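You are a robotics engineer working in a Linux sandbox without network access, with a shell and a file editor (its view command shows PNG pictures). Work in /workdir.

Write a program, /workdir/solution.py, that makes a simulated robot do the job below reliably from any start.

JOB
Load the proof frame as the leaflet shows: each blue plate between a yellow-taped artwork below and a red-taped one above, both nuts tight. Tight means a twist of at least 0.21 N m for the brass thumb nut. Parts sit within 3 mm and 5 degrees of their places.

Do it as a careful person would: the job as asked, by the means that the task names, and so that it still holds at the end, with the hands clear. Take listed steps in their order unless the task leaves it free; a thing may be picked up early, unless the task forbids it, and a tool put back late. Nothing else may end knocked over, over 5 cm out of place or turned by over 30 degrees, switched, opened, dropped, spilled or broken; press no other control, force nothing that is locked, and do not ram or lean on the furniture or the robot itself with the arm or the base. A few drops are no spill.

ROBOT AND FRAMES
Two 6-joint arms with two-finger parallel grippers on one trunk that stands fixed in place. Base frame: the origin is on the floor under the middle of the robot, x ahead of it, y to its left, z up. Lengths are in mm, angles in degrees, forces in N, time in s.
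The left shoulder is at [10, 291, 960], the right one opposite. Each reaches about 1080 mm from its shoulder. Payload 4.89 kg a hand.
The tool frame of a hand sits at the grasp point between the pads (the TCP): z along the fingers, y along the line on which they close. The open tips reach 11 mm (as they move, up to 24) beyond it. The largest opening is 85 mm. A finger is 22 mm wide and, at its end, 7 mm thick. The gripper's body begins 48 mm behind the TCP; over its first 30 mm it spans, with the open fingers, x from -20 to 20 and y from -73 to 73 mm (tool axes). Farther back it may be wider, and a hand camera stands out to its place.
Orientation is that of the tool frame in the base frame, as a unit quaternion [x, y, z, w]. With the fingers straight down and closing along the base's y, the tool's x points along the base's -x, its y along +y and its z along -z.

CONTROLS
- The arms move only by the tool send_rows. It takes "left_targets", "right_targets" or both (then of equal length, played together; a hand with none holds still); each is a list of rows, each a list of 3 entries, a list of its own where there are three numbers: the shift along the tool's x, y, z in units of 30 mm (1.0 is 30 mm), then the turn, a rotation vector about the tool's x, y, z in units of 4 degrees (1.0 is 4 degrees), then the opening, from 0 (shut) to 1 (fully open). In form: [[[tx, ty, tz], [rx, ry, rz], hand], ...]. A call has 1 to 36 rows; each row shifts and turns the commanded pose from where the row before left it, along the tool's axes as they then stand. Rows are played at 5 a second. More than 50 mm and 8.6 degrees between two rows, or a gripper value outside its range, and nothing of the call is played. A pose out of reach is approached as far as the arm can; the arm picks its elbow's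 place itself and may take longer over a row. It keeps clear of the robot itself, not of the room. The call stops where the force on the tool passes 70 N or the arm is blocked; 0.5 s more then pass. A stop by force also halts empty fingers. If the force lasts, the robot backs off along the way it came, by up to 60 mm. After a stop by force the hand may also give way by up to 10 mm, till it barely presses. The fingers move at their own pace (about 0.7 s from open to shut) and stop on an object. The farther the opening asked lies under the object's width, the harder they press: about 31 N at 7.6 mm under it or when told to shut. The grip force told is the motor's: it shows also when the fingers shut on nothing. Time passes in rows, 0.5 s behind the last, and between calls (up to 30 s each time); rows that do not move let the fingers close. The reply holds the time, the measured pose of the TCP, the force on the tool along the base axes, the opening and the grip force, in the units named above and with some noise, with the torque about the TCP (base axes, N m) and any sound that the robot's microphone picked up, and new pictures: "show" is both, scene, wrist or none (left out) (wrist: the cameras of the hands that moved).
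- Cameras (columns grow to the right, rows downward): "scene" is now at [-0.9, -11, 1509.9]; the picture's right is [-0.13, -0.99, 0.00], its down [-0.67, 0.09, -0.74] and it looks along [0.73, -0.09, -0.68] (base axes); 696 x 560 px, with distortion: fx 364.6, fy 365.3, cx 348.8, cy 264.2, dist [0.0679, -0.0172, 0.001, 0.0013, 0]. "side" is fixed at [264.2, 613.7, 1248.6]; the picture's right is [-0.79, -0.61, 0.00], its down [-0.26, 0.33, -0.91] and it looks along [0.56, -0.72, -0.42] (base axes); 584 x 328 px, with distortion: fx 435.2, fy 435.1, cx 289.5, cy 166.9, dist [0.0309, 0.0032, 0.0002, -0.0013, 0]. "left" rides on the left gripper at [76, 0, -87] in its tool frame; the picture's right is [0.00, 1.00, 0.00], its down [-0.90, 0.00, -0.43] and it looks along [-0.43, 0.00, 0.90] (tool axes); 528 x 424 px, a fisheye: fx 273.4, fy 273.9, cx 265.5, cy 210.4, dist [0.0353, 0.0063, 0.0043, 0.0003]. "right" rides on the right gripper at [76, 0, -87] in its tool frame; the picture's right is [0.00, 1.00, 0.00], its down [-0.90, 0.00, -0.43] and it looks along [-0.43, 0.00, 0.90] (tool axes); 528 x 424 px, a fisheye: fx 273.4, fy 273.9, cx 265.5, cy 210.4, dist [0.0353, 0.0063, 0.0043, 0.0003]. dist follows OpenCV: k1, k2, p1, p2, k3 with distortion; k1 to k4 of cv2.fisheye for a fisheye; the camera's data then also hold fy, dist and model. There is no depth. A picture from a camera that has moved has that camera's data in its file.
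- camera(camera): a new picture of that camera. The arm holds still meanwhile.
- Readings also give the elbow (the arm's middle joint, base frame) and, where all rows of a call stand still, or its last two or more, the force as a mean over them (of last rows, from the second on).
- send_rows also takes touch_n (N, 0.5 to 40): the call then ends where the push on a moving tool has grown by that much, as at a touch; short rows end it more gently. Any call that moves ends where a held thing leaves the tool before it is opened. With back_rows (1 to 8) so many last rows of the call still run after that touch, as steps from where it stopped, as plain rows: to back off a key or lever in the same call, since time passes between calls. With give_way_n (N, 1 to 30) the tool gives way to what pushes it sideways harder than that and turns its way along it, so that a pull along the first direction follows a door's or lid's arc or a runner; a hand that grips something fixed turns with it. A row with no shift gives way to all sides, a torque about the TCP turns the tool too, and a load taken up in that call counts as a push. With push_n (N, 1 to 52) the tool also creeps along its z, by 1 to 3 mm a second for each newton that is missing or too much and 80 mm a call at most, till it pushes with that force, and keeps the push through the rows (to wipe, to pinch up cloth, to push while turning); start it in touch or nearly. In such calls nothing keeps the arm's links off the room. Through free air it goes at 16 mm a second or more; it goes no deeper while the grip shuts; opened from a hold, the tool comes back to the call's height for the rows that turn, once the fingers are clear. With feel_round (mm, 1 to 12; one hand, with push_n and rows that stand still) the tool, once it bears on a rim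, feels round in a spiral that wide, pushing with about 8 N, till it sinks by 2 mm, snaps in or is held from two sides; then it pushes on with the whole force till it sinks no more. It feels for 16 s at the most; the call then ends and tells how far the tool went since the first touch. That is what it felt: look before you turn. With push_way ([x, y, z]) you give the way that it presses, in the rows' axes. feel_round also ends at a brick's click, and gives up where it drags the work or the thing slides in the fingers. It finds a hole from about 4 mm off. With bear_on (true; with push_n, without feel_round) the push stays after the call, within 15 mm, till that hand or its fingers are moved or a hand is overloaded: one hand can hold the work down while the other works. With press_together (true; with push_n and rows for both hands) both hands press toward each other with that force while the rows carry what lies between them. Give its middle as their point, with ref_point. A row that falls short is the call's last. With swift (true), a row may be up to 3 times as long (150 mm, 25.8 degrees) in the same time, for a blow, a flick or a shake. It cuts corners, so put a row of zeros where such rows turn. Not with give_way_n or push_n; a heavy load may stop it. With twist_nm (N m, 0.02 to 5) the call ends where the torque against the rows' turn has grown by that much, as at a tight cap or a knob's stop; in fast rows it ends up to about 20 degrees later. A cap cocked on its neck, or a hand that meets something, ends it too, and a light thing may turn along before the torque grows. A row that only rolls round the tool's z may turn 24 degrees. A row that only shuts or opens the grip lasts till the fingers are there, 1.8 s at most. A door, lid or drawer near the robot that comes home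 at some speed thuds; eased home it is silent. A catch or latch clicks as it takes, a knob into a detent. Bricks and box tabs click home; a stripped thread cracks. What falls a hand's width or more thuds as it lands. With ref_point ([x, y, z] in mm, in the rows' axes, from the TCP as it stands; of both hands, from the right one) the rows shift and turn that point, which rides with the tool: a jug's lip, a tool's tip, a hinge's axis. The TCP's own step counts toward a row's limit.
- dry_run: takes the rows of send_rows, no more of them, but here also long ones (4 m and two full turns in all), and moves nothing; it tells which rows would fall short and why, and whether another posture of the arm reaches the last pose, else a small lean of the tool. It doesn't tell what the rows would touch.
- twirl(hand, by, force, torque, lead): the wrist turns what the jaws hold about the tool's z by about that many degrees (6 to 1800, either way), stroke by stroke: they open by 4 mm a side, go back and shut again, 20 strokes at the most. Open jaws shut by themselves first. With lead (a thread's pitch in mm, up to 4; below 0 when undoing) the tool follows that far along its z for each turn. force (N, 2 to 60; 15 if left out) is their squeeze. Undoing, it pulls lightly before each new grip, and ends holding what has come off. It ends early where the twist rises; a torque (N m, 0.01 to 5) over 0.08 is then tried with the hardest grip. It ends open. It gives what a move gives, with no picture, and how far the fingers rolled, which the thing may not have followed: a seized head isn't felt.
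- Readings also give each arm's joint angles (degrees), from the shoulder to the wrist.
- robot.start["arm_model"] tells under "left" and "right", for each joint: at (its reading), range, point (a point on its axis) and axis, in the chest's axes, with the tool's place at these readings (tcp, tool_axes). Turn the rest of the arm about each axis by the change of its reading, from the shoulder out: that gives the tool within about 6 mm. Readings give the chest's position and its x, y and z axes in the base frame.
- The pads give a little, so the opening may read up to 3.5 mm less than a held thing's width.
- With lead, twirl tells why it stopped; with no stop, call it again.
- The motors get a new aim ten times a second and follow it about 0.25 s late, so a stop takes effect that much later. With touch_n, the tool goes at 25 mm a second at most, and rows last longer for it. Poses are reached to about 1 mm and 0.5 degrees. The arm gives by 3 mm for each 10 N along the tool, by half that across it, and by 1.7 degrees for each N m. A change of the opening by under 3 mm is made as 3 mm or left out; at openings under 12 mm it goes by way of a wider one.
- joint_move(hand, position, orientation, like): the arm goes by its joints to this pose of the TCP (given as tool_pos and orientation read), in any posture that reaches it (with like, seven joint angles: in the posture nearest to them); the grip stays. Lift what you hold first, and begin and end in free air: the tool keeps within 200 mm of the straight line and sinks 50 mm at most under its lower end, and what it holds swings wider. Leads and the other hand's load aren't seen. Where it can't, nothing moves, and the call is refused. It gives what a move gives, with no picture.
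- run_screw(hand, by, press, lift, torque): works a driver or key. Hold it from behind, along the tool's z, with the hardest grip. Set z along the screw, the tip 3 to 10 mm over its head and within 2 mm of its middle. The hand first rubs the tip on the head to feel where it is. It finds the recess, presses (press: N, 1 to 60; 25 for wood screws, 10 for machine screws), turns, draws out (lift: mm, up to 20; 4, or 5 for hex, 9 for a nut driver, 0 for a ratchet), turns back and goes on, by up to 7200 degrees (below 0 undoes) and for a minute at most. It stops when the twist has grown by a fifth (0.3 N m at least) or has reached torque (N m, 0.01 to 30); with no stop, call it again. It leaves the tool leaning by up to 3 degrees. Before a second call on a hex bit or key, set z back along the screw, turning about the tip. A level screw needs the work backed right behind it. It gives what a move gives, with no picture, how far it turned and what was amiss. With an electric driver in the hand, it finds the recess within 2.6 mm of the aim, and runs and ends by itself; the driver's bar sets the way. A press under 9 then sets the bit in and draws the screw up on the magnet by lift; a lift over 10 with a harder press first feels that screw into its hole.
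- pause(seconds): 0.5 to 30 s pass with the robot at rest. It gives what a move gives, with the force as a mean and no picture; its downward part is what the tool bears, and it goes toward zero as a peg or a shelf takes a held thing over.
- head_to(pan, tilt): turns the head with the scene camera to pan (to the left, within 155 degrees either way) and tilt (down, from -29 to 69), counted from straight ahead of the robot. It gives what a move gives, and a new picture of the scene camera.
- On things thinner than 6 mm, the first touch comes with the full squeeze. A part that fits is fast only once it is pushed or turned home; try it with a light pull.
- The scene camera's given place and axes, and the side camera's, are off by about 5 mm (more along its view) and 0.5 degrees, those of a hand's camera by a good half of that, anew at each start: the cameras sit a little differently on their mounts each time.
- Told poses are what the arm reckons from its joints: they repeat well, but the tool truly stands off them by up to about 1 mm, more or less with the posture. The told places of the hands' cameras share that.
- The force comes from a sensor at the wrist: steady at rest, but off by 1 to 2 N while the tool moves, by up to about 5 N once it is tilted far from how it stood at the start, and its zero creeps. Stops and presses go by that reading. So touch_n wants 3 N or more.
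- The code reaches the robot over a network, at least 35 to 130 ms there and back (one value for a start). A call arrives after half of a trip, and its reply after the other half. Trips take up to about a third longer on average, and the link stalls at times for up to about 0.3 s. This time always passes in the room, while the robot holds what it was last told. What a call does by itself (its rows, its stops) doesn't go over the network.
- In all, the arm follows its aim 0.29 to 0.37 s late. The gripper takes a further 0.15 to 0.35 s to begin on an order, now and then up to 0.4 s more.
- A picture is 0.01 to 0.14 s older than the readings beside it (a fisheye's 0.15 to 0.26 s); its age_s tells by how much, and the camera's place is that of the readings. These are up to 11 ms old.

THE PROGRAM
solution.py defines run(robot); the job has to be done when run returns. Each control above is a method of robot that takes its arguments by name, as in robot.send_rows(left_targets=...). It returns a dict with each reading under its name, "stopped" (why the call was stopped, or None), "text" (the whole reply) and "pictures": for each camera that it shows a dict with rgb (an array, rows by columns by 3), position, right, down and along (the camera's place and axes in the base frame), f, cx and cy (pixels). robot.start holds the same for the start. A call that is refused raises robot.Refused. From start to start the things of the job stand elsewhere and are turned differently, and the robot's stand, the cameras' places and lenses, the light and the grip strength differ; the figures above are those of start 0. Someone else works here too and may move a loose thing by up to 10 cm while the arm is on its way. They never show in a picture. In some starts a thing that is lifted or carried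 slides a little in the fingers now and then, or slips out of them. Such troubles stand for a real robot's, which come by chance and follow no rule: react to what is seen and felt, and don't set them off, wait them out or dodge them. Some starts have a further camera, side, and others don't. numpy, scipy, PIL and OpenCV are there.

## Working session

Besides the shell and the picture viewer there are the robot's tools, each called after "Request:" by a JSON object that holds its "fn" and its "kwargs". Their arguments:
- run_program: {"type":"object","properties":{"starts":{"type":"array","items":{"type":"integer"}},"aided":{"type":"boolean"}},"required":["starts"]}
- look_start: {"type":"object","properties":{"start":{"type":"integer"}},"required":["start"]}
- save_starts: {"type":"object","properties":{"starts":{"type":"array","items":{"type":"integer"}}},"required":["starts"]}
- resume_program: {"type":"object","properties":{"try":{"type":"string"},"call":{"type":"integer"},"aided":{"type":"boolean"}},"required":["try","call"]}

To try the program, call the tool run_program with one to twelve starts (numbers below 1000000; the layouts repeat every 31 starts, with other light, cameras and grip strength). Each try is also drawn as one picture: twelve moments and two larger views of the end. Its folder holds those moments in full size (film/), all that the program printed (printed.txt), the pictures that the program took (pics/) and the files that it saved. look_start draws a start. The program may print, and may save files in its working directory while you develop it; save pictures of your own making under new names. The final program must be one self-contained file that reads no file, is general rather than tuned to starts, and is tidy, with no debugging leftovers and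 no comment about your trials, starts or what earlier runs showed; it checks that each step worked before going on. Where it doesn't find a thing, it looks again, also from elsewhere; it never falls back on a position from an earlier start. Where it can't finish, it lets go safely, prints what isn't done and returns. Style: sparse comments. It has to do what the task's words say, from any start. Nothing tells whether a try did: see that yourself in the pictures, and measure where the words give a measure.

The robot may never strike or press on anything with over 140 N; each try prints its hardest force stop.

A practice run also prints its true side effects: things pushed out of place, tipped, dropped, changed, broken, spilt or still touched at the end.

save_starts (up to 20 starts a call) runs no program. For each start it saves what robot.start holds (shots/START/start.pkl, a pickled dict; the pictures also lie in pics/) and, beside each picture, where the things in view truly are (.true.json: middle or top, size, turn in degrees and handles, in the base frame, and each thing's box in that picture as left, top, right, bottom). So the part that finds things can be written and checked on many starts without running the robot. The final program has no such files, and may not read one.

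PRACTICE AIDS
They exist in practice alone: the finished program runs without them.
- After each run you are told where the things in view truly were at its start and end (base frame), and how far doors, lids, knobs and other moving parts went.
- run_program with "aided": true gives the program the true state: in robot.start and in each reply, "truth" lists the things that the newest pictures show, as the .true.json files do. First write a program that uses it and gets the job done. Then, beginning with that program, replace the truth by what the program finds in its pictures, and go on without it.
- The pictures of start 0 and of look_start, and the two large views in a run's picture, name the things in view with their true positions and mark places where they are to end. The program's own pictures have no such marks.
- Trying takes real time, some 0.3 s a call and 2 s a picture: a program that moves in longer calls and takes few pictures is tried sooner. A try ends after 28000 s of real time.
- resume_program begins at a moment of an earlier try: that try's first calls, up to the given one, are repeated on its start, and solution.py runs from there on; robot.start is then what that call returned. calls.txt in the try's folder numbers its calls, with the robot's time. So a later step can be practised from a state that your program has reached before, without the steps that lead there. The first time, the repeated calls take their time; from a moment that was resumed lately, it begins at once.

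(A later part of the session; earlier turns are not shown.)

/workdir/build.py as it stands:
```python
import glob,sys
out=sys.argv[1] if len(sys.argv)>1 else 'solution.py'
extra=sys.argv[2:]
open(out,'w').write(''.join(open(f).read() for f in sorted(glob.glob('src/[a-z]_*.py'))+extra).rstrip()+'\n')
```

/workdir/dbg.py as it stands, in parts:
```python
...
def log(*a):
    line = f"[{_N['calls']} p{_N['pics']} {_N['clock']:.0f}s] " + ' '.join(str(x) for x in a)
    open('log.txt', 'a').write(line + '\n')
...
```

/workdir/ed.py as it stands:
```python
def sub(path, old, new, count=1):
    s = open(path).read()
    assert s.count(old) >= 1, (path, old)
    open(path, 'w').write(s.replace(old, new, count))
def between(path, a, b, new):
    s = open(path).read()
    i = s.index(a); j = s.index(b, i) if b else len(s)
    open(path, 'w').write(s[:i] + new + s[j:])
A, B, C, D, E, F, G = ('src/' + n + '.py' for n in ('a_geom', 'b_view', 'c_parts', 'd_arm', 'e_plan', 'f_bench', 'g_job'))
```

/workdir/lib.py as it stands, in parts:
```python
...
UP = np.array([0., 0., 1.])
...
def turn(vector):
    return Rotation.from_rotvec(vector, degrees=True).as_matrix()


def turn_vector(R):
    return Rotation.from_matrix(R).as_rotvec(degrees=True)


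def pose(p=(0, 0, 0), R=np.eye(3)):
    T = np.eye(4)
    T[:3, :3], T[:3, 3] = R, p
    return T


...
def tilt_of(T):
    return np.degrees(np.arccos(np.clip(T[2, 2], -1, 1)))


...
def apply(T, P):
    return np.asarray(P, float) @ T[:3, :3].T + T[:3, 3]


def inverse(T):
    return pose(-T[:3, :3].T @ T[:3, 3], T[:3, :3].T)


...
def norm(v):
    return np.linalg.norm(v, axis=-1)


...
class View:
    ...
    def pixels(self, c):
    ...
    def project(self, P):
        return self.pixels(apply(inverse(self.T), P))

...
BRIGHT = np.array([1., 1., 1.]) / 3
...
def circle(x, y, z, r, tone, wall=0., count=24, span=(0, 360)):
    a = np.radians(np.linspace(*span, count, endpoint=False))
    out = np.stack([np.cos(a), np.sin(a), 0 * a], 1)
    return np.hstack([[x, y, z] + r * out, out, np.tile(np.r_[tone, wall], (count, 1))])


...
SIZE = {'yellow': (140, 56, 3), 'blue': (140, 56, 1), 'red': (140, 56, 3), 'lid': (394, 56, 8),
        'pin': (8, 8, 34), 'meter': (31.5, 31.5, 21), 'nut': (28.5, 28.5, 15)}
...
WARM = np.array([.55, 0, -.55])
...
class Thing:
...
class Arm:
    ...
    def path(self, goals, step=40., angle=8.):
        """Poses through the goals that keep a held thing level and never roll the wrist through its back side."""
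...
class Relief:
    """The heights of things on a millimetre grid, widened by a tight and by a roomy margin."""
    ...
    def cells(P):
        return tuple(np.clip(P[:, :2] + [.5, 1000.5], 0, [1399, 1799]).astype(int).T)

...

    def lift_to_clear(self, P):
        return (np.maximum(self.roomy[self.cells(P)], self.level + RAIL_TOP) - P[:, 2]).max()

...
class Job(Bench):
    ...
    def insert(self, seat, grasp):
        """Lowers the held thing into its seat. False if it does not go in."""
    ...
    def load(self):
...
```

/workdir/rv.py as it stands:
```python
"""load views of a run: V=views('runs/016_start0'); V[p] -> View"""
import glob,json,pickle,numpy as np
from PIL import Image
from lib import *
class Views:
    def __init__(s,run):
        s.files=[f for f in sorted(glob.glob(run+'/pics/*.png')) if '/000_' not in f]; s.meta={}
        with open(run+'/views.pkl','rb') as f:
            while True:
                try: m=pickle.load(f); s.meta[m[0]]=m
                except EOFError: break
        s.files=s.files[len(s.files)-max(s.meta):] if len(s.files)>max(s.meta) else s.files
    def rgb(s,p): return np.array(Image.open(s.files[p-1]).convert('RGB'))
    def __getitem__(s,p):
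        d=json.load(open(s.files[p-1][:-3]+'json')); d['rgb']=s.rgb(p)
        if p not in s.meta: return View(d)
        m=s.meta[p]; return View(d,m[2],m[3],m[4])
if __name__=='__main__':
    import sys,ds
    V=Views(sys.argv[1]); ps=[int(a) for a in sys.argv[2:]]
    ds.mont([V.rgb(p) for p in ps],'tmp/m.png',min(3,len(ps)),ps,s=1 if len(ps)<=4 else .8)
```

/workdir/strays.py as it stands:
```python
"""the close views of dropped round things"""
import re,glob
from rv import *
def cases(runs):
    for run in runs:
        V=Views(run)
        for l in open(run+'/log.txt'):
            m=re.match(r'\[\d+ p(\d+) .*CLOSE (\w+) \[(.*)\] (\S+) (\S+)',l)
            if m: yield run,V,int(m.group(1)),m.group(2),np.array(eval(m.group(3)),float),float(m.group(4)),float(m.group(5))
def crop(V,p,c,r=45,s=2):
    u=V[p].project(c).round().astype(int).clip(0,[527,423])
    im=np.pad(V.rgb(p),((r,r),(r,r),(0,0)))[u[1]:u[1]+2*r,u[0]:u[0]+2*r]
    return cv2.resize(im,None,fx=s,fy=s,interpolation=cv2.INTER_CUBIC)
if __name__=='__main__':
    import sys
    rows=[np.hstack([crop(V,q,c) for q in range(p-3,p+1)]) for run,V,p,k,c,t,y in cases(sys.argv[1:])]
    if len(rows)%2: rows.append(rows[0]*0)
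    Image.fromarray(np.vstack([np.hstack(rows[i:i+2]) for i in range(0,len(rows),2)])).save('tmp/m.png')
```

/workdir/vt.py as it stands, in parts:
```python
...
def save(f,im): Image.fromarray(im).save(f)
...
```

```bash
cd /workdir && cat > src/c_round.py <<'EOF'


# ---------------------------------------------------------------- round parts in any attitude

# A contour is drawn about the part's axis, with the camera toward y, and has the part on its left.
# Each row holds a corner (3), the weight of the stroke that ends there, and the range of the cosine between
# the axis and the way to the camera in which that stroke shows.

def stroke(corners, weight=1., shows=(-1, 1), step=4.):
    corners = np.array(corners, float)
    points = np.vstack([corners[0]] + [np.linspace(a, b, 2 + int(norm(b - a) / step))[1:] for a, b in zip(corners, corners[1:])])
    rows = np.hstack([points, np.tile([weight, *shows], (len(points), 1))])
    rows[0, 3] = 0
    return rows


def arc(r, z, start, end):
    angles = np.radians(np.linspace(start, end, 3 + int(r * abs(end - start) / 300)))
    return [(r * np.cos(a), r * np.sin(a), z) for a in angles]


def silhouette(profile):
    (r0, z0), (r1, z1) = profile[0], profile[-1]
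    return stroke(arc(r0, z0, 0, 180) + [(-r, 0, z) for r, z in profile[1:-1]]
                  + arc(r1, z1, 180, 360) + [(r, 0, z) for r, z in profile[-2::-1]], step=6)


CONTOUR = {
    'pin': np.vstack([silhouette([(3.9, .3), (4, 29), (1.7, 34)])]
                     + [stroke([(x, 0, z), (x, 0, z + 6)], -1, step=7) for x in (-4, 4) for z in (-9, 34)]),
    'nut': np.vstack([silhouette([(14.1, 5.2), (14.1, 15)]),
                      stroke([(6.2, 0, 4)] + arc(6.2, 0, 0, 180) + [(-6.2, 0, 4)], shows=(-.45, .45)),
                      stroke(arc(4.1, 15, 360, 0), 2, (.4, 1)), stroke(arc(4.1, 0, 360, 0), 2, (-1, -.4))]),
    'meter': np.vstack([silhouette([(15.75, .5), (15.75, 20.2)]), stroke(arc(10.8, 21.2, 360, 0), shows=(.3, 1))]),
}


def edge_maps(view, kind):
    """For each of 16 directions, how well an edge of the part runs through each pixel. Steel may be dark or bright."""
    image = cv2.GaussianBlur(view.rgb @ np.float32(BRIGHT if kind == 'pin' else WARM), (0, 0), .7)
    gx, gy = (cv2.Sobel(image, -1, *d) / 8 for d in ((1, 0), (0, 1)))
    size = np.hypot(gx, gy) + 1e-9
    v, u = np.indices(size.shape, np.float32)
    ridge = np.all([size >= cv2.remap(size, u + s * gx / size, v + s * gy / size, cv2.INTER_LINEAR) for s in (-1, 1)], 0)
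    strength = ridge * size ** 2 / (size ** 2 + .015 ** 2)
    facing = np.array([(gx * math.sin(a) - gy * math.cos(a)) / size for a in np.arange(16) * np.pi / 8])
    facing = np.abs(facing) if kind == 'pin' else np.maximum(facing, 0)
    return np.array([(2.5 * cv2.GaussianBlur(strength * f ** 8, (0, 0), 1) - .3) * view.mask for f in facing])


def agreement(view, maps, kind, guesses):
    """For each guess (middle and axis of the part): the length of contour that is on edges, and the whole length."""
    rows = CONTOUR[kind]
    middles, axes = np.moveaxis(np.float32((guesses - [view.T[:3, 3], (0, 0, 0)]) @ view.T[:3, :3]), 1, 0)
    distance = norm(middles)[:, None]
    cosine = -(middles * axes).sum(1, keepdims=True) / distance
    sign = np.sign(cosine)
    y = -(middles / distance + cosine * axes) * sign + np.float32(1e-4)
    y /= norm(y)[:, None]
    uv = view.pixels(middles[:, None] + np.float32(rows[:, :3] - (0, 0, SIZE[kind][2] / 2)) @ np.stack([np.cross(y, axes), y, axes], 1))
    steps = np.diff(uv, axis=1) * sign[..., None]
    u, v = np.moveaxis(np.clip((uv[:, 1:] + uv[:, :-1] + 1) / 2, 0, np.subtract(maps.shape[:0:-1], 1)).astype(int), -1, 0)
    direction = np.rint(np.arctan2(steps[..., 1], steps[..., 0]) * (8 / np.pi)).astype(int) % 16
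    weight = norm(steps) * distance / view.f[0] * rows[1:, 3] * ((cosine >= rows[1:, 4]) & (cosine <= rows[1:, 5]))
    return (weight * maps[direction, v, u]).sum(1), np.maximum(weight, 0).sum(1)


def distinct(guesses, scores, count, gap):
    """The best guesses that differ from each other."""
    chosen, scores = [], scores.copy()
    while len(chosen) < count and np.isfinite(scores.max()):
        chosen.append(guesses[scores.argmax()])
        scores[norm(guesses[:, 0] - chosen[-1][0]) + 10 * norm(guesses[:, 1] - chosen[-1][1]) < gap] = -np.inf
    return np.array(chosen)


def locate(views, kind, guesses, count=20):
    """Improves the best of many guesses at a round part. Returns poses and how well they fit (0 to 1), best first."""
    sights = [(view, edge_maps(view, kind)) for view in views]

    def match(guesses, sights):
        return sum(np.hstack([agreement(*sight, kind, part) for part in np.array_split(guesses, 1 + len(guesses) // 5000)])
                   for sight in sights)

    scores = np.zeros(len(guesses))
    for sight in sights:
        scores += match(guesses, [sight])[0]
        kept = np.argsort(-scores)[:2000 + len(guesses) // 4]
        guesses, scores = guesses[kept], scores[kept]
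    guesses = distinct(guesses, scores, count, 8)
    guesses = np.vstack([guesses, guesses * [[1], [-1]]])
    random = np.random.default_rng(0)
    for spread in np.geomspace(2.5, .25, 12):
        trials = guesses[:, None] + random.normal(size=(len(guesses), 150, 2, 3)) * [[spread], [spread / 18]]
        trials[:, 0] = guesses
        trials[:, :, 1] /= norm(trials[:, :, 1])[..., None]
        best = match(trials.reshape(-1, 2, 3), sights)[0].reshape(len(guesses), -1).argmax(1)
        guesses = trials[np.arange(len(guesses)), best]
    guesses = distinct(guesses, match(guesses, sights)[0], count, 3)
    scores, lengths = match(guesses, sights)
    return [(round_pose(kind, *guess), .3 + score / length) for guess, score, length in zip(guesses, scores, lengths)]


def round_pose(kind, middle, axis):
    """The pose of a round part, with y level."""
    heading, tilt = np.degrees([np.arctan2(axis[1], axis[0]), np.arccos(np.clip(axis[2], -1, 1))])
    return pose(middle - axis * SIZE[kind][2] / 2, turn([0, 0, heading]) @ turn([0, tilt, 0]))
EOF
python - <<'EOF'
from ed import *
sub(E, '''    def lift_to_clear(self, P):''', '''    def guesses(self, kind, centre, extent, step=2.5):
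        """Middles and axes of a round part for all the ways in which it might rest around centre."""
        _, width, height = SIZE[kind]
        places = np.stack(np.meshgrid(*(np.arange(c - e, c + e, step) for c, e in zip(centre, np.broadcast_to(extent, 2))), 0), -1)
        places, guesses = places.reshape(-1, 3), []
        lying = [turn([0, 0, yaw])[0] for yaw in range(0, 180 if kind == 'pin' else 360, 10 if kind == 'pin' else 20)]
        for axis in [UP] + [-UP] * (kind != 'pin') + lying:
            floor = np.max([self.tight[self.cells(places + s * height * axis)] for s in (-.1, .1)], 0)
            z = np.maximum(floor, self.level) + (height if axis[2] else width) / 2
            guesses.append(np.stack([places + np.outer(z, UP), np.tile(axis, (len(z), 1))], 1))
        return np.vstack(guesses)

    def lift_to_clear(self, P):''')
EOF
python build.py lib.py
cat > t_stray.py <<'EOF'
import sys,time,pickle
from strays import *
def state(run):
    k=run.split('start')[1]; src='runs/022_start9' if k=='9' else 'runs/024_start'+k
    st=pickle.load(open(src+'/states.pkl','rb')); return st
def relief(st): return Relief([Thing('base',st['base'])]+[Thing(*t) for t in st['fixtures']],st['base'][2,3])
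def desc(kind,T): return f"{apply(T,(0,0,SIZE[kind][2]/2)).round(1)} t{tilt_of(T):.0f} h{np.degrees(np.arctan2(T[1,2],T[0,2])):.0f}"
def draw(V,p,kind,T,c,r=45,s=2):
    im=crop(V,p,c,r,s).copy(); u0=V[p].project(c).round().astype(int).clip(0,[527,423])
    for z,col in ((0,(255,0,0)),(SIZE[kind][2],(0,255,0))):
        u=(V[p].project(apply(T,(0,0,z)))-u0+r+.5)*s; cv2.circle(im,tuple(u.round().astype(int)),2,col,-1)
    return im
if __name__=='__main__':
    rows=[]
    for run,V,p,kind,c,t,y in cases(sorted(glob.glob('runs/029*')+glob.glob('runs/03[0-2]*'))):
        st=state(run); R=relief(st); t0=time.time()
        views=[V[q] for q in (p-2,p-1,p)]
        f=locate(views,kind,R.guesses(kind,c[:2]+(3.3,-4.1),20,2))
        T,s=f[0]; m=apply(T,(0,0,SIZE[kind][2]/2))
        other=[(a,b) for a,b in f[1:] if a[:3,2]@T[:3,2]<0][:1]
        print(run[5:8],kind,c,t,'->',desc(kind,T),'err',(m-c).round(1),f'{s:.2f}','| flipped',[f'{b:.2f}' for a,b in other],f'{time.time()-t0:.1f}s')
        rows.append(draw(V,p,kind,T,c) if t else draw(V,p-1,kind,T,c))
    while len(rows)%8: rows.append(rows[0]*0)
    Image.fromarray(np.vstack([np.hstack(rows[i:i+8]) for i in range(0,len(rows),8)])).save('tmp/m.png')
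EOF
python t_stray.py
```

```text
029 pin [ 752. -187.  744.] 90.0 -> [ 751.8 -186.8  745.8] t88 h-132 err [-0.2  0.2  1.8] 0.73 | flipped ['0.70'] 0.8s
029 pin [ 810. -229.  786.] 0.0 -> [ 796.9 -235.8  754. ] t94 h83 err [-13.1  -6.8 -32. ] 0.64 | flipped ['0.77'] 0.8s
029 pin [ 721. -239.  744.] 90.0 -> [ 721.4 -239.   745.6] t91 h-105 err [ 0.4 -0.   1.6] 0.68 | flipped ['0.61'] 0.8s
029 pin [ 786. -321.  770.] 0.0 -> [ 776.  -312.7  757.6] t85 h90 err [-10.    8.3 -12.4] 0.52 | flipped ['0.47'] 0.8s
029 meter [ 674. -330.  750.] 0.0 -> [ 674.1 -329.5  752.2] t1 h-11 err [0.1 0.5 2.2] 0.76 | flipped ['0.76'] 1.4s
029 nut [ 823. -118.  778.] 8.0 -> [ 822.7 -118.   778.9] t11 h-95 err [-0.3  0.   0.9] 0.57 | flipped ['0.44'] 1.5s
030 pin [ 689. -229.  744.] 90.0 -> [ 688.6 -227.8  743.5] t93 h96 err [-0.4  1.2 -0.5] 0.65 | flipped ['0.63'] 0.7s
030 pin [ 771. -126.  770.] 0.0 -> [ 769.9 -124.7  770.5] t1 h85 err [-1.1  1.3  0.5] 0.63 | flipped ['0.45'] 0.8s
030 pin [718. -95. 744.] 90.0 -> [720.6 -98.3 735.2] t80 h-93 err [ 2.6 -3.3 -8.8] 0.60 | flipped ['0.58'] 0.7s
030 pin [757.  58. 744.] 90.0 -> [757.1  57.7 742.5] t87 h71 err [ 0.1 -0.3 -1.5] 0.61 | flipped ['0.58'] 0.7s
030 meter [741. -99. 750.] 0.0 -> [740.5 -98.3 750.1] t1 h-150 err [-0.5  0.7  0.1] 0.72 | flipped ['0.67'] 1.5s
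030 nut [ 764. -336.  755.] 90.0 -> [ 763.5 -334.6  753.8] t92 h-93 err [-0.5  1.4 -1.2] 0.50 | flipped ['0.42'] 1.5s
031 pin [730. -86. 744.] 90.0 -> [731.  -88.4 746.7] t94 h-126 err [ 1.  -2.4  2.7] 0.61 | flipped ['0.59'] 0.8s
031 pin [785. -91. 770.] 0.0 -> [ 793.  -107.   752.7] t95 h90 err [  8.  -16.  -17.3] 0.53 | flipped ['0.50'] 0.8s
031 pin [765. -40. 744.] 90.0 -> [765.4 -39.7 740.1] t81 h100 err [ 0.4  0.3 -3.9] 0.60 | flipped ['0.57'] 0.8s
031 pin [ 776. -161.  770.] 0.0 -> [ 790.5 -179.7  754.5] t88 h91 err [ 14.5 -18.7 -15.5] 0.58 | flipped ['0.58'] 0.8s
031 meter [738.   7. 750.] 0.0 -> [738.1   7.4 750.8] t2 h123 err [0.1 0.4 0.8] 0.76 | flipped ['0.73'] 1.5s
031 nut [ 723. -341.  747.] 180.0 -> [ 723.7 -340.4  747.9] t179 h123 err [0.7 0.6 0.9] 0.67 | flipped ['0.59'] 1.6s
032 pin [744. -65. 744.] 90.0 -> [743.9 -67.4 747.1] t96 h-176 err [-0.1 -2.4  3.1] 0.64 | flipped ['0.62'] 0.8s
032 pin [718. -98. 744.] 90.0 -> [ 719.9 -100.4  741.2] t93 h92 err [ 1.9 -2.4 -2.8] 0.56 | flipped ['0.53'] 0.8s
032 pin [ 749. -199.  744.] 90.0 -> [ 748.7 -195.6  745.6] t85 h161 err [-0.3  3.4  1.6] 0.55 | flipped ['0.55'] 0.8s
032 pin [ 843. -312.  786.] 0.0 -> [ 843.7 -313.   786.1] t1 h-21 err [ 0.7 -1.   0.1] 0.62 | flipped ['0.60'] 0.9s
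032 meter [ 745. -140.  750.] 0.0 -> [ 745.7 -140.3  750.3] t1 h-178 err [ 0.7 -0.3  0.3] 0.77 | flipped ['0.73'] 1.5s
032 nut [803. -23. 778.] 8.0 -> [802.8 -23.1 777.6] t11 h-90 err [-0.2 -0.1 -0.4] 0.56 | flipped ['0.44'] 1.5s
```

```bash
cd /workdir && cat > tmp/t1.py <<'EOF'
import sys; sys.path.insert(0,'.')
from t_stray import *
C=[c for c in cases(sorted(glob.glob('runs/029*')+glob.glob('runs/03[0-2]*'))) if c[3]=='pin']
rows=[]
for i in map(int,sys.argv[1:]):
    run,V,p,kind,c,t,y=C[i]; row=[]
    for q in (p-2,p-1,p):
        m=edge_maps(V[q],'pin').max(0); u=V[q].project(c).round().astype(int); r=40
        e=(np.clip(m[u[1]-r:u[1]+r,u[0]-r:u[0]+r]+.3,0,1)*255).astype(np.uint8)
        row+=[crop(V,q,c,r,3),cv2.resize(np.dstack([e]*3),None,fx=3,fy=3,interpolation=cv2.INTER_CUBIC)]
    rows.append(np.hstack(row))
Image.fromarray(np.vstack(rows)).save('tmp/m.png')
EOF
python tmp/t1.py 1 8 9 14
```

```text
(no output)
```

View /workdir/tmp/m.png

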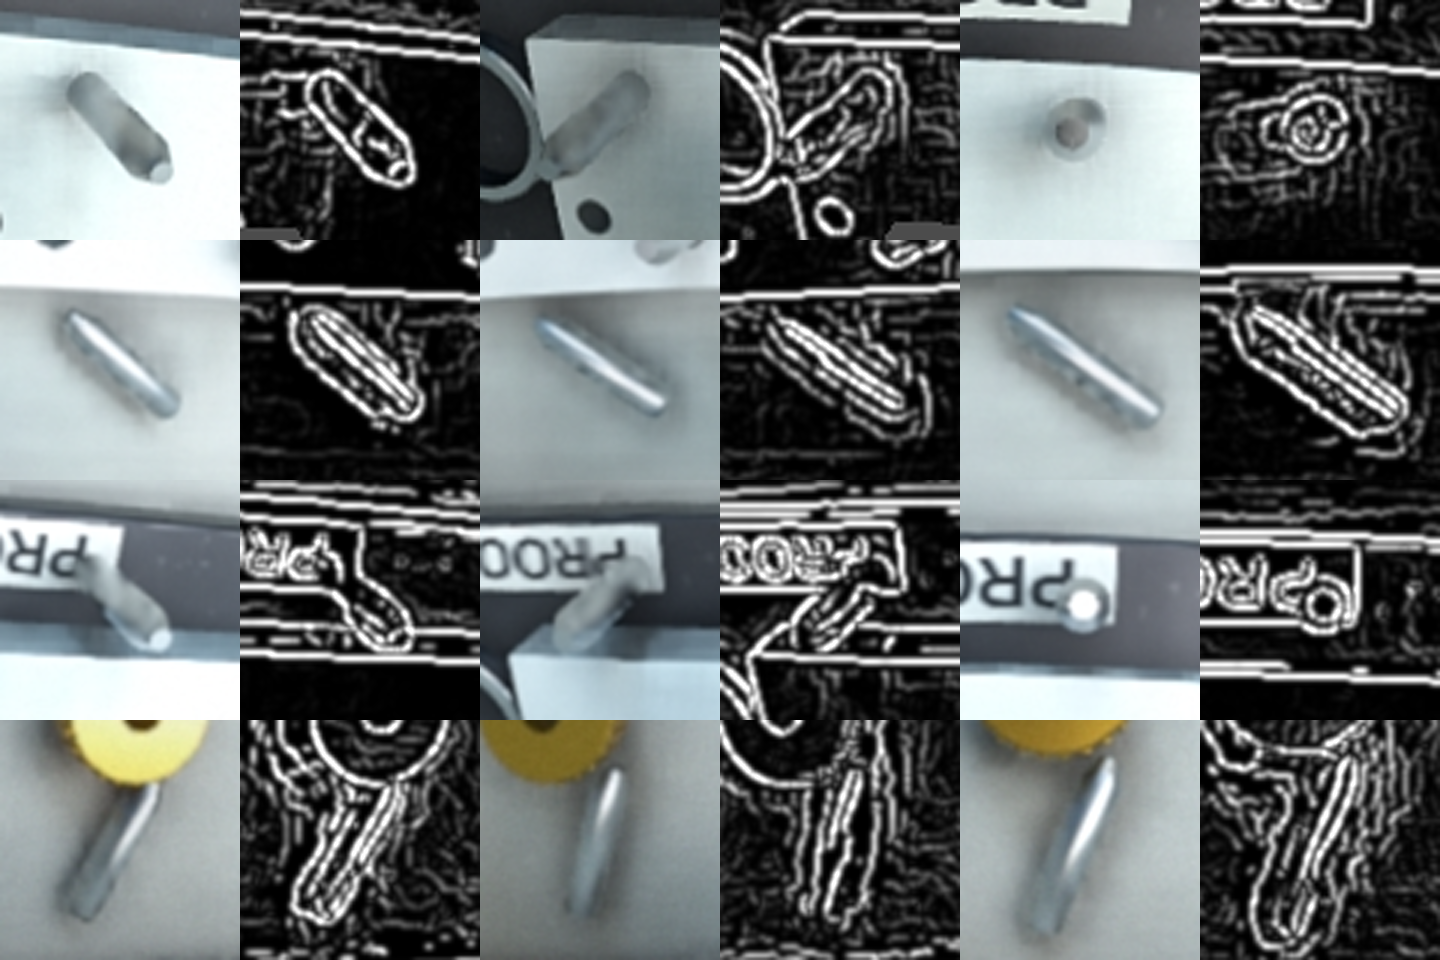

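```bash
cd /workdir && cat > tmp/t2.py <<'EOF'
import sys; sys.path.insert(0,'.')
from t_stray import *
def changes(before, after):
    a, b = (np.log(cv2.GaussianBlur(v.rgb, (0, 0), .7) + .15) for v in (before, after))
    drift = cv2.medianBlur(np.clip((b - a) * 200 + 128, 0, 255).astype(np.uint8), 21) / 200 - .64
    b = b - drift.astype(np.float32); k = np.ones((3, 3))
    excess = np.maximum(b - cv2.dilate(a, k), cv2.erode(a, k) - b).max(2)
    return np.clip(excess / .12, 0, 1) * after.mask
rows=[]
for run in sys.argv[1:]:
    V=Views(run); S=Views('runs/024_start'+run.split('start')[1]); n=max(V.meta); row=[]
    for p in range(n-3,n+1):
        q=min((q for q in S.meta if q<18 and S.meta[q][1]==V.meta[p][1]),key=lambda q:norm(S.meta[q][2][:3,3]-V.meta[p][2][:3,3]))
        d=inverse(S.meta[q][2])@V.meta[p][2]; print(p,q,d[:3,3].round(1),turn_vector(d[:3,:3]).round(2))
        if p in (n-3,n-1): row+=[V.rgb(p)[:300,60:470],(np.dstack([changes(S[q],V[p])]*3)*255).astype(np.uint8)[:300,60:470]]
    rows.append(np.hstack(row))
Image.fromarray(np.vstack(rows)).save('tmp/m.png')
EOF
python tmp/t2.py runs/029_start11 runs/031_start8 runs/032_start10
```

```text
47 2 [ 8.6  0.1 -1.3] [ 0.   -0.23  0.34]
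48 3 [ 8.9  0.2 -1.8] [ 0.   -0.23  0.34]
49 10 [-0.6 -0.1 -1.9] [ 0.37 -0.    0.07]
50 11 [-0.1  0.1 -1.6] [0.12 0.12 0.11]
49 2 [ 2.1 11.8 -0.3] [-0.11  0.23  0.11]
50 3 [ 2.7 11.3 -0.3] [-0.11  0.23  0.23]
51 10 [-0.3 -0.9 -0.4] [ 0.01 -0.22  0.13]
52 11 [ 0.5 -0.6  0.1] [ 0.11 -0.11  0.11]
48 2 [ 1.2  3.9 -0.3] [ 0.    0.11 -0.  ]
49 3 [ 1.   4.2 -0.9] [0. 0. 0.]
50 10 [ 0.8  0.9 -1.9] [-0.19 -0.31  0.39]
51 11 [ 0.6  1.3 -1.3] [-0.23  0.    0.34]
```

View /workdir/tmp/m.png

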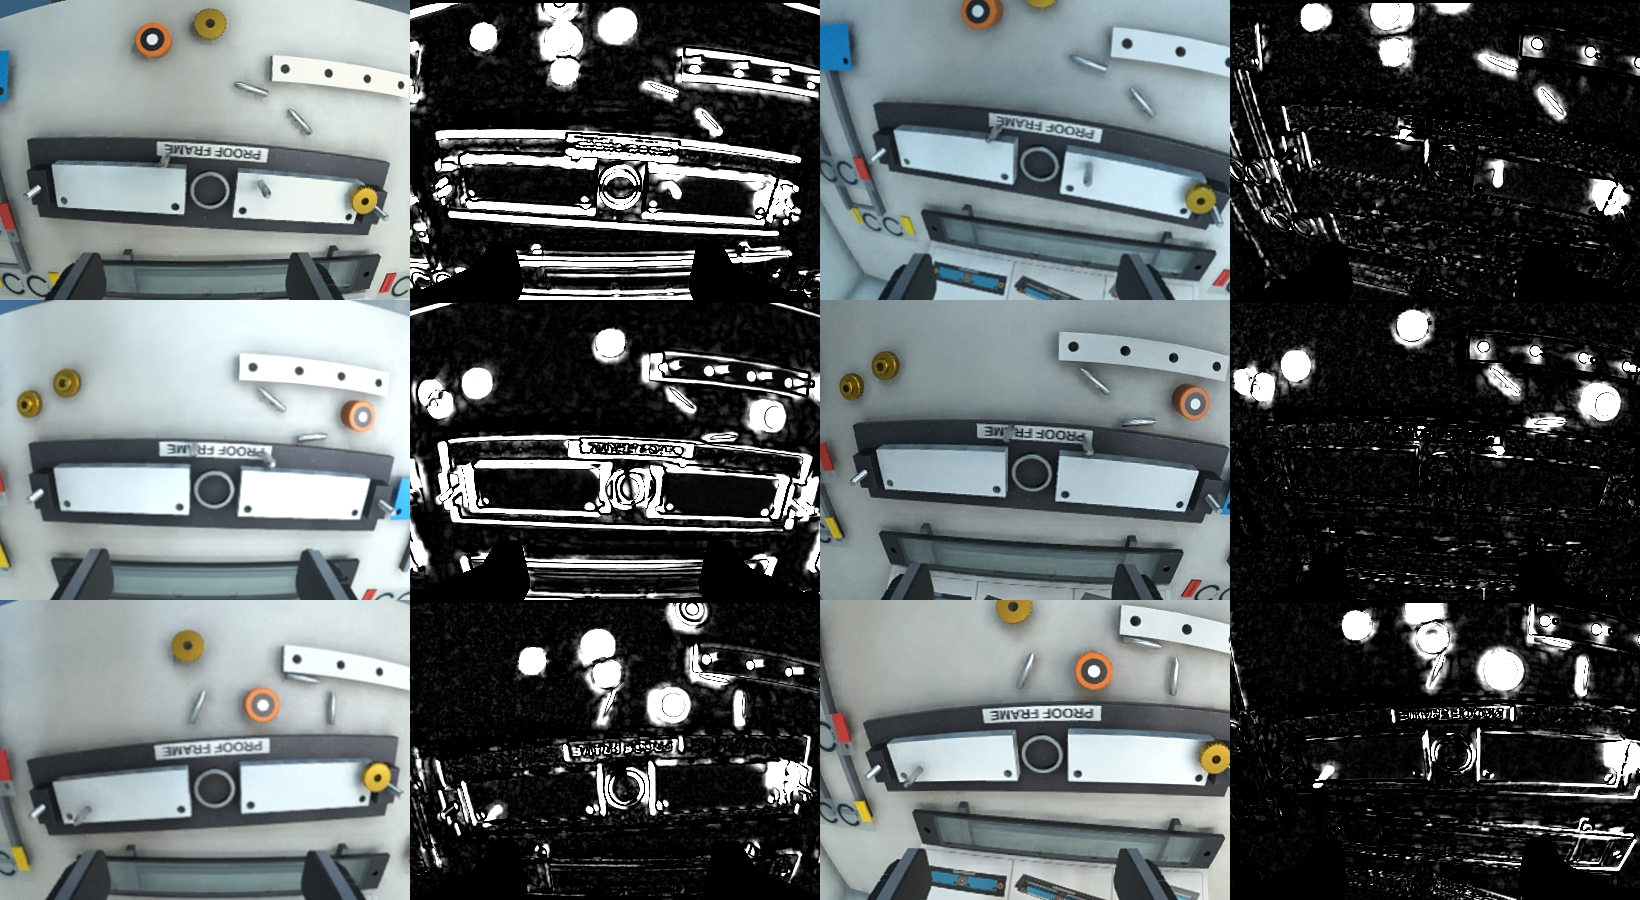

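```bash
cd /workdir && ls && wc -l src/*.py dbg.py && cat build.py res.py ed.py && cat src/a_geom.py src/b_view.py
```

```text
build.py
crop.py
dbg.py
ds.py
dv.py
ed.py
exp1.py
exp2.py
exp3.py
exp4.py
exp5.py
exp6.py
exp7.py
exp8.py
exp_common.py
fake.py
lib.py
lib0.py
mont.py
old
pics
res.py
runs
rv.py
shots
solution.py
src
start0
strays.py
t2.py
t3.py
t_cal.py
t_find.py
t_plan.py
t_stray.py
tmp
truth.py
vt.py
   83 src/a_geom.py
  208 src/b_view.py
  173 src/c_parts.py
  107 src/c_round.py
  139 src/d_arm.py
  204 src/e_plan.py
  252 src/f_bench.py
  465 src/g_job.py
   96 dbg.py
 1727 total
import glob,sys
out=sys.argv[1] if len(sys.argv)>1 else 'solution.py'
extra=sys.argv[2:]
open(out,'w').write(''.join(open(f).read() for f in sorted(glob.glob('src/[a-z]_*.py'))+extra).rstrip()+'\n')
"""python res.py runs/X call [script.py]: builds a solution that goes on from a saved state; script defines go(job)"""
import sys, subprocess
body = open(sys.argv[3]).read() if len(sys.argv) > 3 else 'def go(job):\n    job.load()\n'
open('tmp/res_tail.py', 'w').write('\n' + body + f"""
def _run(robot):
    job = _restore(robot, {sys.argv[1]!r}, {int(sys.argv[2])})
    try: go(job)
    except Trouble as t: print('Stopped', t)
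    job.clear(); print(job.left_to_do())
""")
subprocess.run([sys.executable, 'build.py', 'solution.py', 'dbg.py', 'tmp/res_tail.py'])
def sub(path, old, new, count=1):
    s = open(path).read()
    assert s.count(old) >= 1, (path, old)
    open(path, 'w').write(s.replace(old, new, count))
def between(path, a, b, new):
    s = open(path).read()
    i = s.index(a); j = s.index(b, i) if b else len(s)
    open(path, 'w').write(s[:i] + new + s[j:])
A, B, C, D, E, F, G = ('src/' + n + '.py' for n in ('a_geom', 'b_view', 'c_parts', 'd_arm', 'e_plan', 'f_bench', 'g_job'))
"""Loads the proof frame: meter, pins, artworks and plates, lid, thumb nuts."""
import collections
import contextlib
import copy
import functools
import heapq
import itertools
import math

import cv2
import numpy as np
from scipy import ndimage
from scipy.optimize import least_squares, nnls
from scipy.spatial.transform import Rotation

HANDS = ('left', 'right')
SIDE = {'left': 1, 'right': -1}
SHOULDER = {hand: np.array([60., 420. * SIDE[hand], 960.]) for hand in HANDS}
BENCH = 740.
UP = np.array([0., 0., 1.])
DOWN = np.diag([-1., 1., -1.])


# ---------------------------------------------------------------- geometry

def turn(vector):
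    return Rotation.from_rotvec(vector, degrees=True).as_matrix()


def turn_vector(R):
    return Rotation.from_matrix(R).as_rotvec(degrees=True)


def pose(p=(0, 0, 0), R=np.eye(3)):
    T = np.eye(4)
    T[:3, :3], T[:3, 3] = R, p
    return T


def flat(x, y, z, yaw=0.):
    return pose((x, y, z), turn([0, 0, yaw]))


def yaw_of(T):
    return np.degrees(np.arctan2(T[1, 0], T[0, 0]))


def tilt_of(T):
    return np.degrees(np.arccos(np.clip(T[2, 2], -1, 1)))


def wrap(angle):
    return (angle + 180) % 360 - 180


def apply(T, P):
    return np.asarray(P, float) @ T[:3, :3].T + T[:3, 3]


def inverse(T):
    return pose(-T[:3, :3].T @ T[:3, 3], T[:3, :3].T)


def nudge(T, step):
    """T shifted and turned along its own axes."""
    return T @ pose(step[:3], turn(step[3:6]))


def shifted(T, offset):
    return pose(T[:3, 3] + offset, T[:3, :3])


def raised(T, height):
    return shifted(T, height * UP)


def norm(v):
    return np.linalg.norm(v, axis=-1)


def apart(A, B):
    return norm(A[:2, 3] - B[:2, 3])


# ---------------------------------------------------------------- pictures

def tip_length(opening):
    """How far the fingertips reach beyond the TCP."""
    return np.interp(opening, [0, 15, 29, 40, 56, 70, 85], [23.8, 24.2, 23.5, 22.5, 19.8, 16.2, 10.9])


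def gripper_blocks(opening):
    """The gripper as blocks (the four corners of one end, then of the other) in the tool frame."""
    tip, w = tip_length(opening), opening / 2

    def block(*levels):
        return [(sx * x, y, z) for x, ys, z in levels for sx in (-1, 1) for y in ys]

    blocks = [block((15, (-38, 38), -56), (37, (-38, 38), -70)), block((37, (-38, 38), -70), (38, (-42, 42), -140))]
    for s in (-1, 1):
        blocks.append(block((11, (s * w, s * (w + 7)), tip), (11, (s * w, s * (w + 7)), tip - 18)))
        blocks.append(block((11, (s * w, s * (w + 7)), tip - 18), (14, (s * w, s * (w + 22)), tip - 40)))
        blocks.append(block((16, (s * (w + 1), s * (w + 24)), tip - 41), (20, (s * 10, s * (45 + w * .6)), -66)))
    return [np.array(b, float) for b in blocks]


class View:
    """A picture, the pose of its camera and the pixels that show the room."""

    def __init__(self, picture, tool=None, mount=None, opening=85):
        self.f = np.array([picture['f'], picture['fy']])
        self.centre = np.array([picture['cx'], picture['cy']])
        self.dist = np.array(picture['dist'], float)
        self.fisheye = picture['model'] == 'fisheye'
        self.tool = tool
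        self.T = camera_pose(picture) if tool is None else tool @ mount
        rgb = picture['rgb'].astype(np.float32)
        v, u = np.indices(rgb.shape[:2])
        self.mask = np.hypot(u - self.centre[0], v - self.centre[1]) < .575 * rgb.shape[1]
        self.mask[:3], self.mask[-3:], self.mask[:, :3], self.mask[:, -3:] = False, False, False, False
        if tool is not None:
            self.mask = self.without([apply(tool, block) for block in gripper_blocks(opening)], 4).mask
        self.rgb = rgb / self.white(rgb)

    def without(self, blocks, margin=2):
        """This view with blocks blanked out."""
        hidden = np.zeros(self.mask.shape, np.uint8)
        for corners in blocks:
            steps = np.linspace(0, 1, 2 + int(np.ptp(corners, axis=0).max() / 20))
            for pair in zip(steps, steps[1:]):
                piece = np.vstack([corners[:4] + s * (corners[4:] - corners[:4]) for s in pair])
                uv = self.project((piece[:, None] + piece[None]).reshape(-1, 3) / 2)
                cv2.fillConvexPoly(hidden, cv2.convexHull(uv.round().astype(np.int32)), 1)
        view = copy.copy(self)
        view.mask = self.mask & (cv2.dilate(hidden, np.ones((2 * margin + 1,) * 2, np.uint8)) == 0)
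        return view

    def white(self, rgb):
        """The colour of the pale surfaces, which make up most of a picture."""
        seen = rgb[self.mask][::7] + 1
        level = seen.mean(1)
        pale = (level > np.percentile(level, 45)) & (np.ptp(seen, axis=1) < .35 * level)
        return np.median(seen[pale] if pale.sum() > 50 else seen, axis=0)

    def pixels(self, c):
        d = self.dist
        if self.fisheye:
            r = np.hypot(c[..., 0], c[..., 1]) + 1e-9
            a = np.arctan2(r, c[..., 2])
            q = a * a
            xy = c[..., :2] * (a * (1 + q * (d[0] + q * (d[1] + q * (d[2] + q * d[3])))) / r)[..., None]
        else:
            x, y = np.moveaxis(np.clip(c[..., :2] / np.maximum(c[..., 2:], 1), -1.7, 1.7), -1, 0)
            q = x * x + y * y
            k = 1 + q * (d[0] + q * (d[1] + q * d[4]))
            xy = np.stack([x * k + 2 * d[2] * x * y + d[3] * (q + 2 * x * x),
                           y * k + 2 * d[3] * x * y + d[2] * (q + 2 * y * y)], -1)
        return xy * self.f + self.centre

    def project(self, P):
        return self.pixels(apply(inverse(self.T), P))

    def read(self, uv, image=None):
        """Values at pixel positions (rows x columns x 2), and whether they show the room."""
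        uv = np.ascontiguousarray(uv, np.float32)
        values = cv2.remap(self.rgb if image is None else image, uv, None, cv2.INTER_LINEAR)
        return values, cv2.remap(self.mask.view(np.uint8), uv, None, cv2.INTER_NEAREST) > 0

    def colours(self, P):
        values, seen = self.read(self.project(P)[None])
        return values[0], seen[0]


def camera_pose(picture):
    axes = np.array([picture['right'], picture['down'], picture['along']], float).T
    return pose(picture['position'], Rotation.from_matrix(axes).as_matrix())


# ---------------------------------------------------------------- fitting outlines

# An outline is an array with a row for each edge point: place (3), outward normal (3),
# colour weights that are higher inside than outside (3), height of the wall below (or, if negative, above) the edge.
BRIGHT = np.array([1., 1., 1.]) / 3
DARK = -BRIGHT


def line(a, b, tone, wall=0., step=3.):
    """An edge from a to b with the inside on its left."""
    a, b = np.array(a, float), np.array(b, float)
    n = max(2, int(norm(b - a) / step))
    P = a + np.linspace(1.5, norm(b - a) - 1.5, n)[:, None] * (b - a) / norm(b - a)
    out = np.cross(b - a, UP) / norm(b - a)
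    return np.hstack([P, np.tile(np.r_[out, tone, wall], (n, 1))])


def rectangle(x0, x1, y0, y1, z, tone, wall=0., step=3.):
    corners = [(x0, y0, z), (x1, y0, z), (x1, y1, z), (x0, y1, z)]
    return np.vstack([line(a, b, tone, wall, step) for a, b in zip(corners, corners[1:] + corners[:1])])


def circle(x, y, z, r, tone, wall=0., count=24, span=(0, 360)):
    a = np.radians(np.linspace(*span, count, endpoint=False))
    out = np.stack([np.cos(a), np.sin(a), 0 * a], 1)
    return np.hstack([[x, y, z] + r * out, out, np.tile(np.r_[tone, wall], (count, 1))])


def trace(view, T, outline):
    """The outline in the picture: pixels, directions along and out, and which edges stand clear of their walls."""
    P, out = outline[:, :3], outline[:, 3:6]
    uv = view.project(apply(T, P))
    along = view.project(apply(T, P + np.cross(UP, out) * .2)) - uv
    along /= norm(along)[:, None] + 1e-9
    normal = along[:, ::-1] * [1, -1]
    normal *= np.sign(((view.project(apply(T, P + out * .2)) - uv) * normal).sum(1))[:, None]
    wall = ((view.project(apply(T, P - UP * outline[:, 9:10])) - uv) * normal).sum(1)
    return uv, along, normal, (wall < .4) | ((wall > 3.5) & (outline[:, 6:9].sum(1) > .5))


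def find_edges(view, T, outline, reach, least=.025):
    """Where the outline's edges are in the picture: rows used, pixels, normals, and how many were in view."""
    uv, along, normal, clear = trace(view, T, outline)
    offsets = np.arange(-reach - 1.5, reach + 1.6, .5)
    grid = uv[:, None] + offsets[:, None] * normal[:, None]
    strips = [view.read(grid + k * along[:, None]) for k in (-1, 0, 1)]
    profile = sum((values * outline[:, None, 6:9]).sum(2) for values, _ in strips) / 3
    middle = len(offsets) // 2
    seen = clear & strips[1][1][:, middle - 3:middle + 4].all(1)
    slope = -ndimage.gaussian_filter1d(profile, 1.3, axis=1, order=1, mode='nearest') * 2
    slope[~ndimage.binary_erosion(strips[1][1], np.ones((1, 5)), border_value=1)] = 0
    peaks = (slope[:, 1:-1] >= slope[:, :-2]) & (slope[:, 1:-1] > slope[:, 2:])
    merit = np.where(peaks, slope[:, 1:-1], 0) * np.exp(-(offsets[1:-1] / (reach + 1)) ** 2)
    best = merit.argmax(1) + 1
    rows = np.arange(len(outline))
    a, b, c = (slope[rows, best + k] for k in (-1, 0, 1))
    shift = offsets[best] + .25 * (a - c) / np.minimum(a - 2 * b + c, -1e-9)
    used = seen & (merit.max(1) > 0) & (b > least)
    return used, (uv + shift[:, None] * normal)[used], normal[used], seen.sum()


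def fit(views, T, outline, free=(0, 1, 5), reaches=(8, 4, 2), slack=(30, 30, 30, 15, 15, 15), least=.35):
    """Moves T along its free axes until the outline lies on the pictures' edges.

    Returns the pose and the share of the edge points in view that agree with it."""
    free, start = list(free), T
    slack = np.array(slack, float)[free]

    def moved(x):
        step = np.zeros(6)
        step[free] = x
        return nudge(start, step)

    x, share = np.zeros(len(free)), 0.
    for reach in reaches:
        found = [(v, *find_edges(v, moved(x), outline, reach)) for v in views]

        def misfit(x):
            T = moved(x)
            return np.concatenate([((v.project(apply(T, outline[used, :3])) - uv) * normal).sum(1)
                                   for v, used, uv, normal, _ in found] + [x / slack])

        result = least_squares(misfit, x, loss='cauchy', f_scale=reach / 5, max_nfev=15)
        x = result.x
        in_view = sum(f[4] for f in found)
        share = (np.abs(result.fun[:-len(x)]) < .8).sum() / max(in_view, least * len(outline))
    return moved(x), share


def calibrate(views, mount, T, outline):
    """Fits the camera's mount on the hand together with the pose of a level thing seen from several sides."""
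    slack = np.array([4, 4, 3, .4, .4, .4, 30, 30, 2, 15])

    def moved(x):
        for v in views:
            v.T = v.tool @ nudge(mount, x)
        return nudge(T, [*x[6:9], 0, 0, x[9]])

    x = np.zeros(10)
    found = [(v, *find_edges(v, fit([v], T, outline, reaches=(16, 8, 4))[0], outline, 3)) for v in views]
    for reach in (20, 6, 3, 2):
        if reach < 20:
            found = [(v, *find_edges(v, moved(x), outline, reach)) for v in views]

        def misfit(x):
            thing = moved(x)
            return np.concatenate([((v.project(apply(thing, outline[used, :3])) - uv) * normal).sum(1)
                                   for v, used, uv, normal, _ in found] + [x / slack])

        result = least_squares(misfit, x, loss='cauchy', f_scale=reach / 5, max_nfev=15)
        x = result.x
    return nudge(mount, x), moved(x), (np.abs(result.fun) < .8).sum() / max(sum(f[4] for f in found), 200)
```

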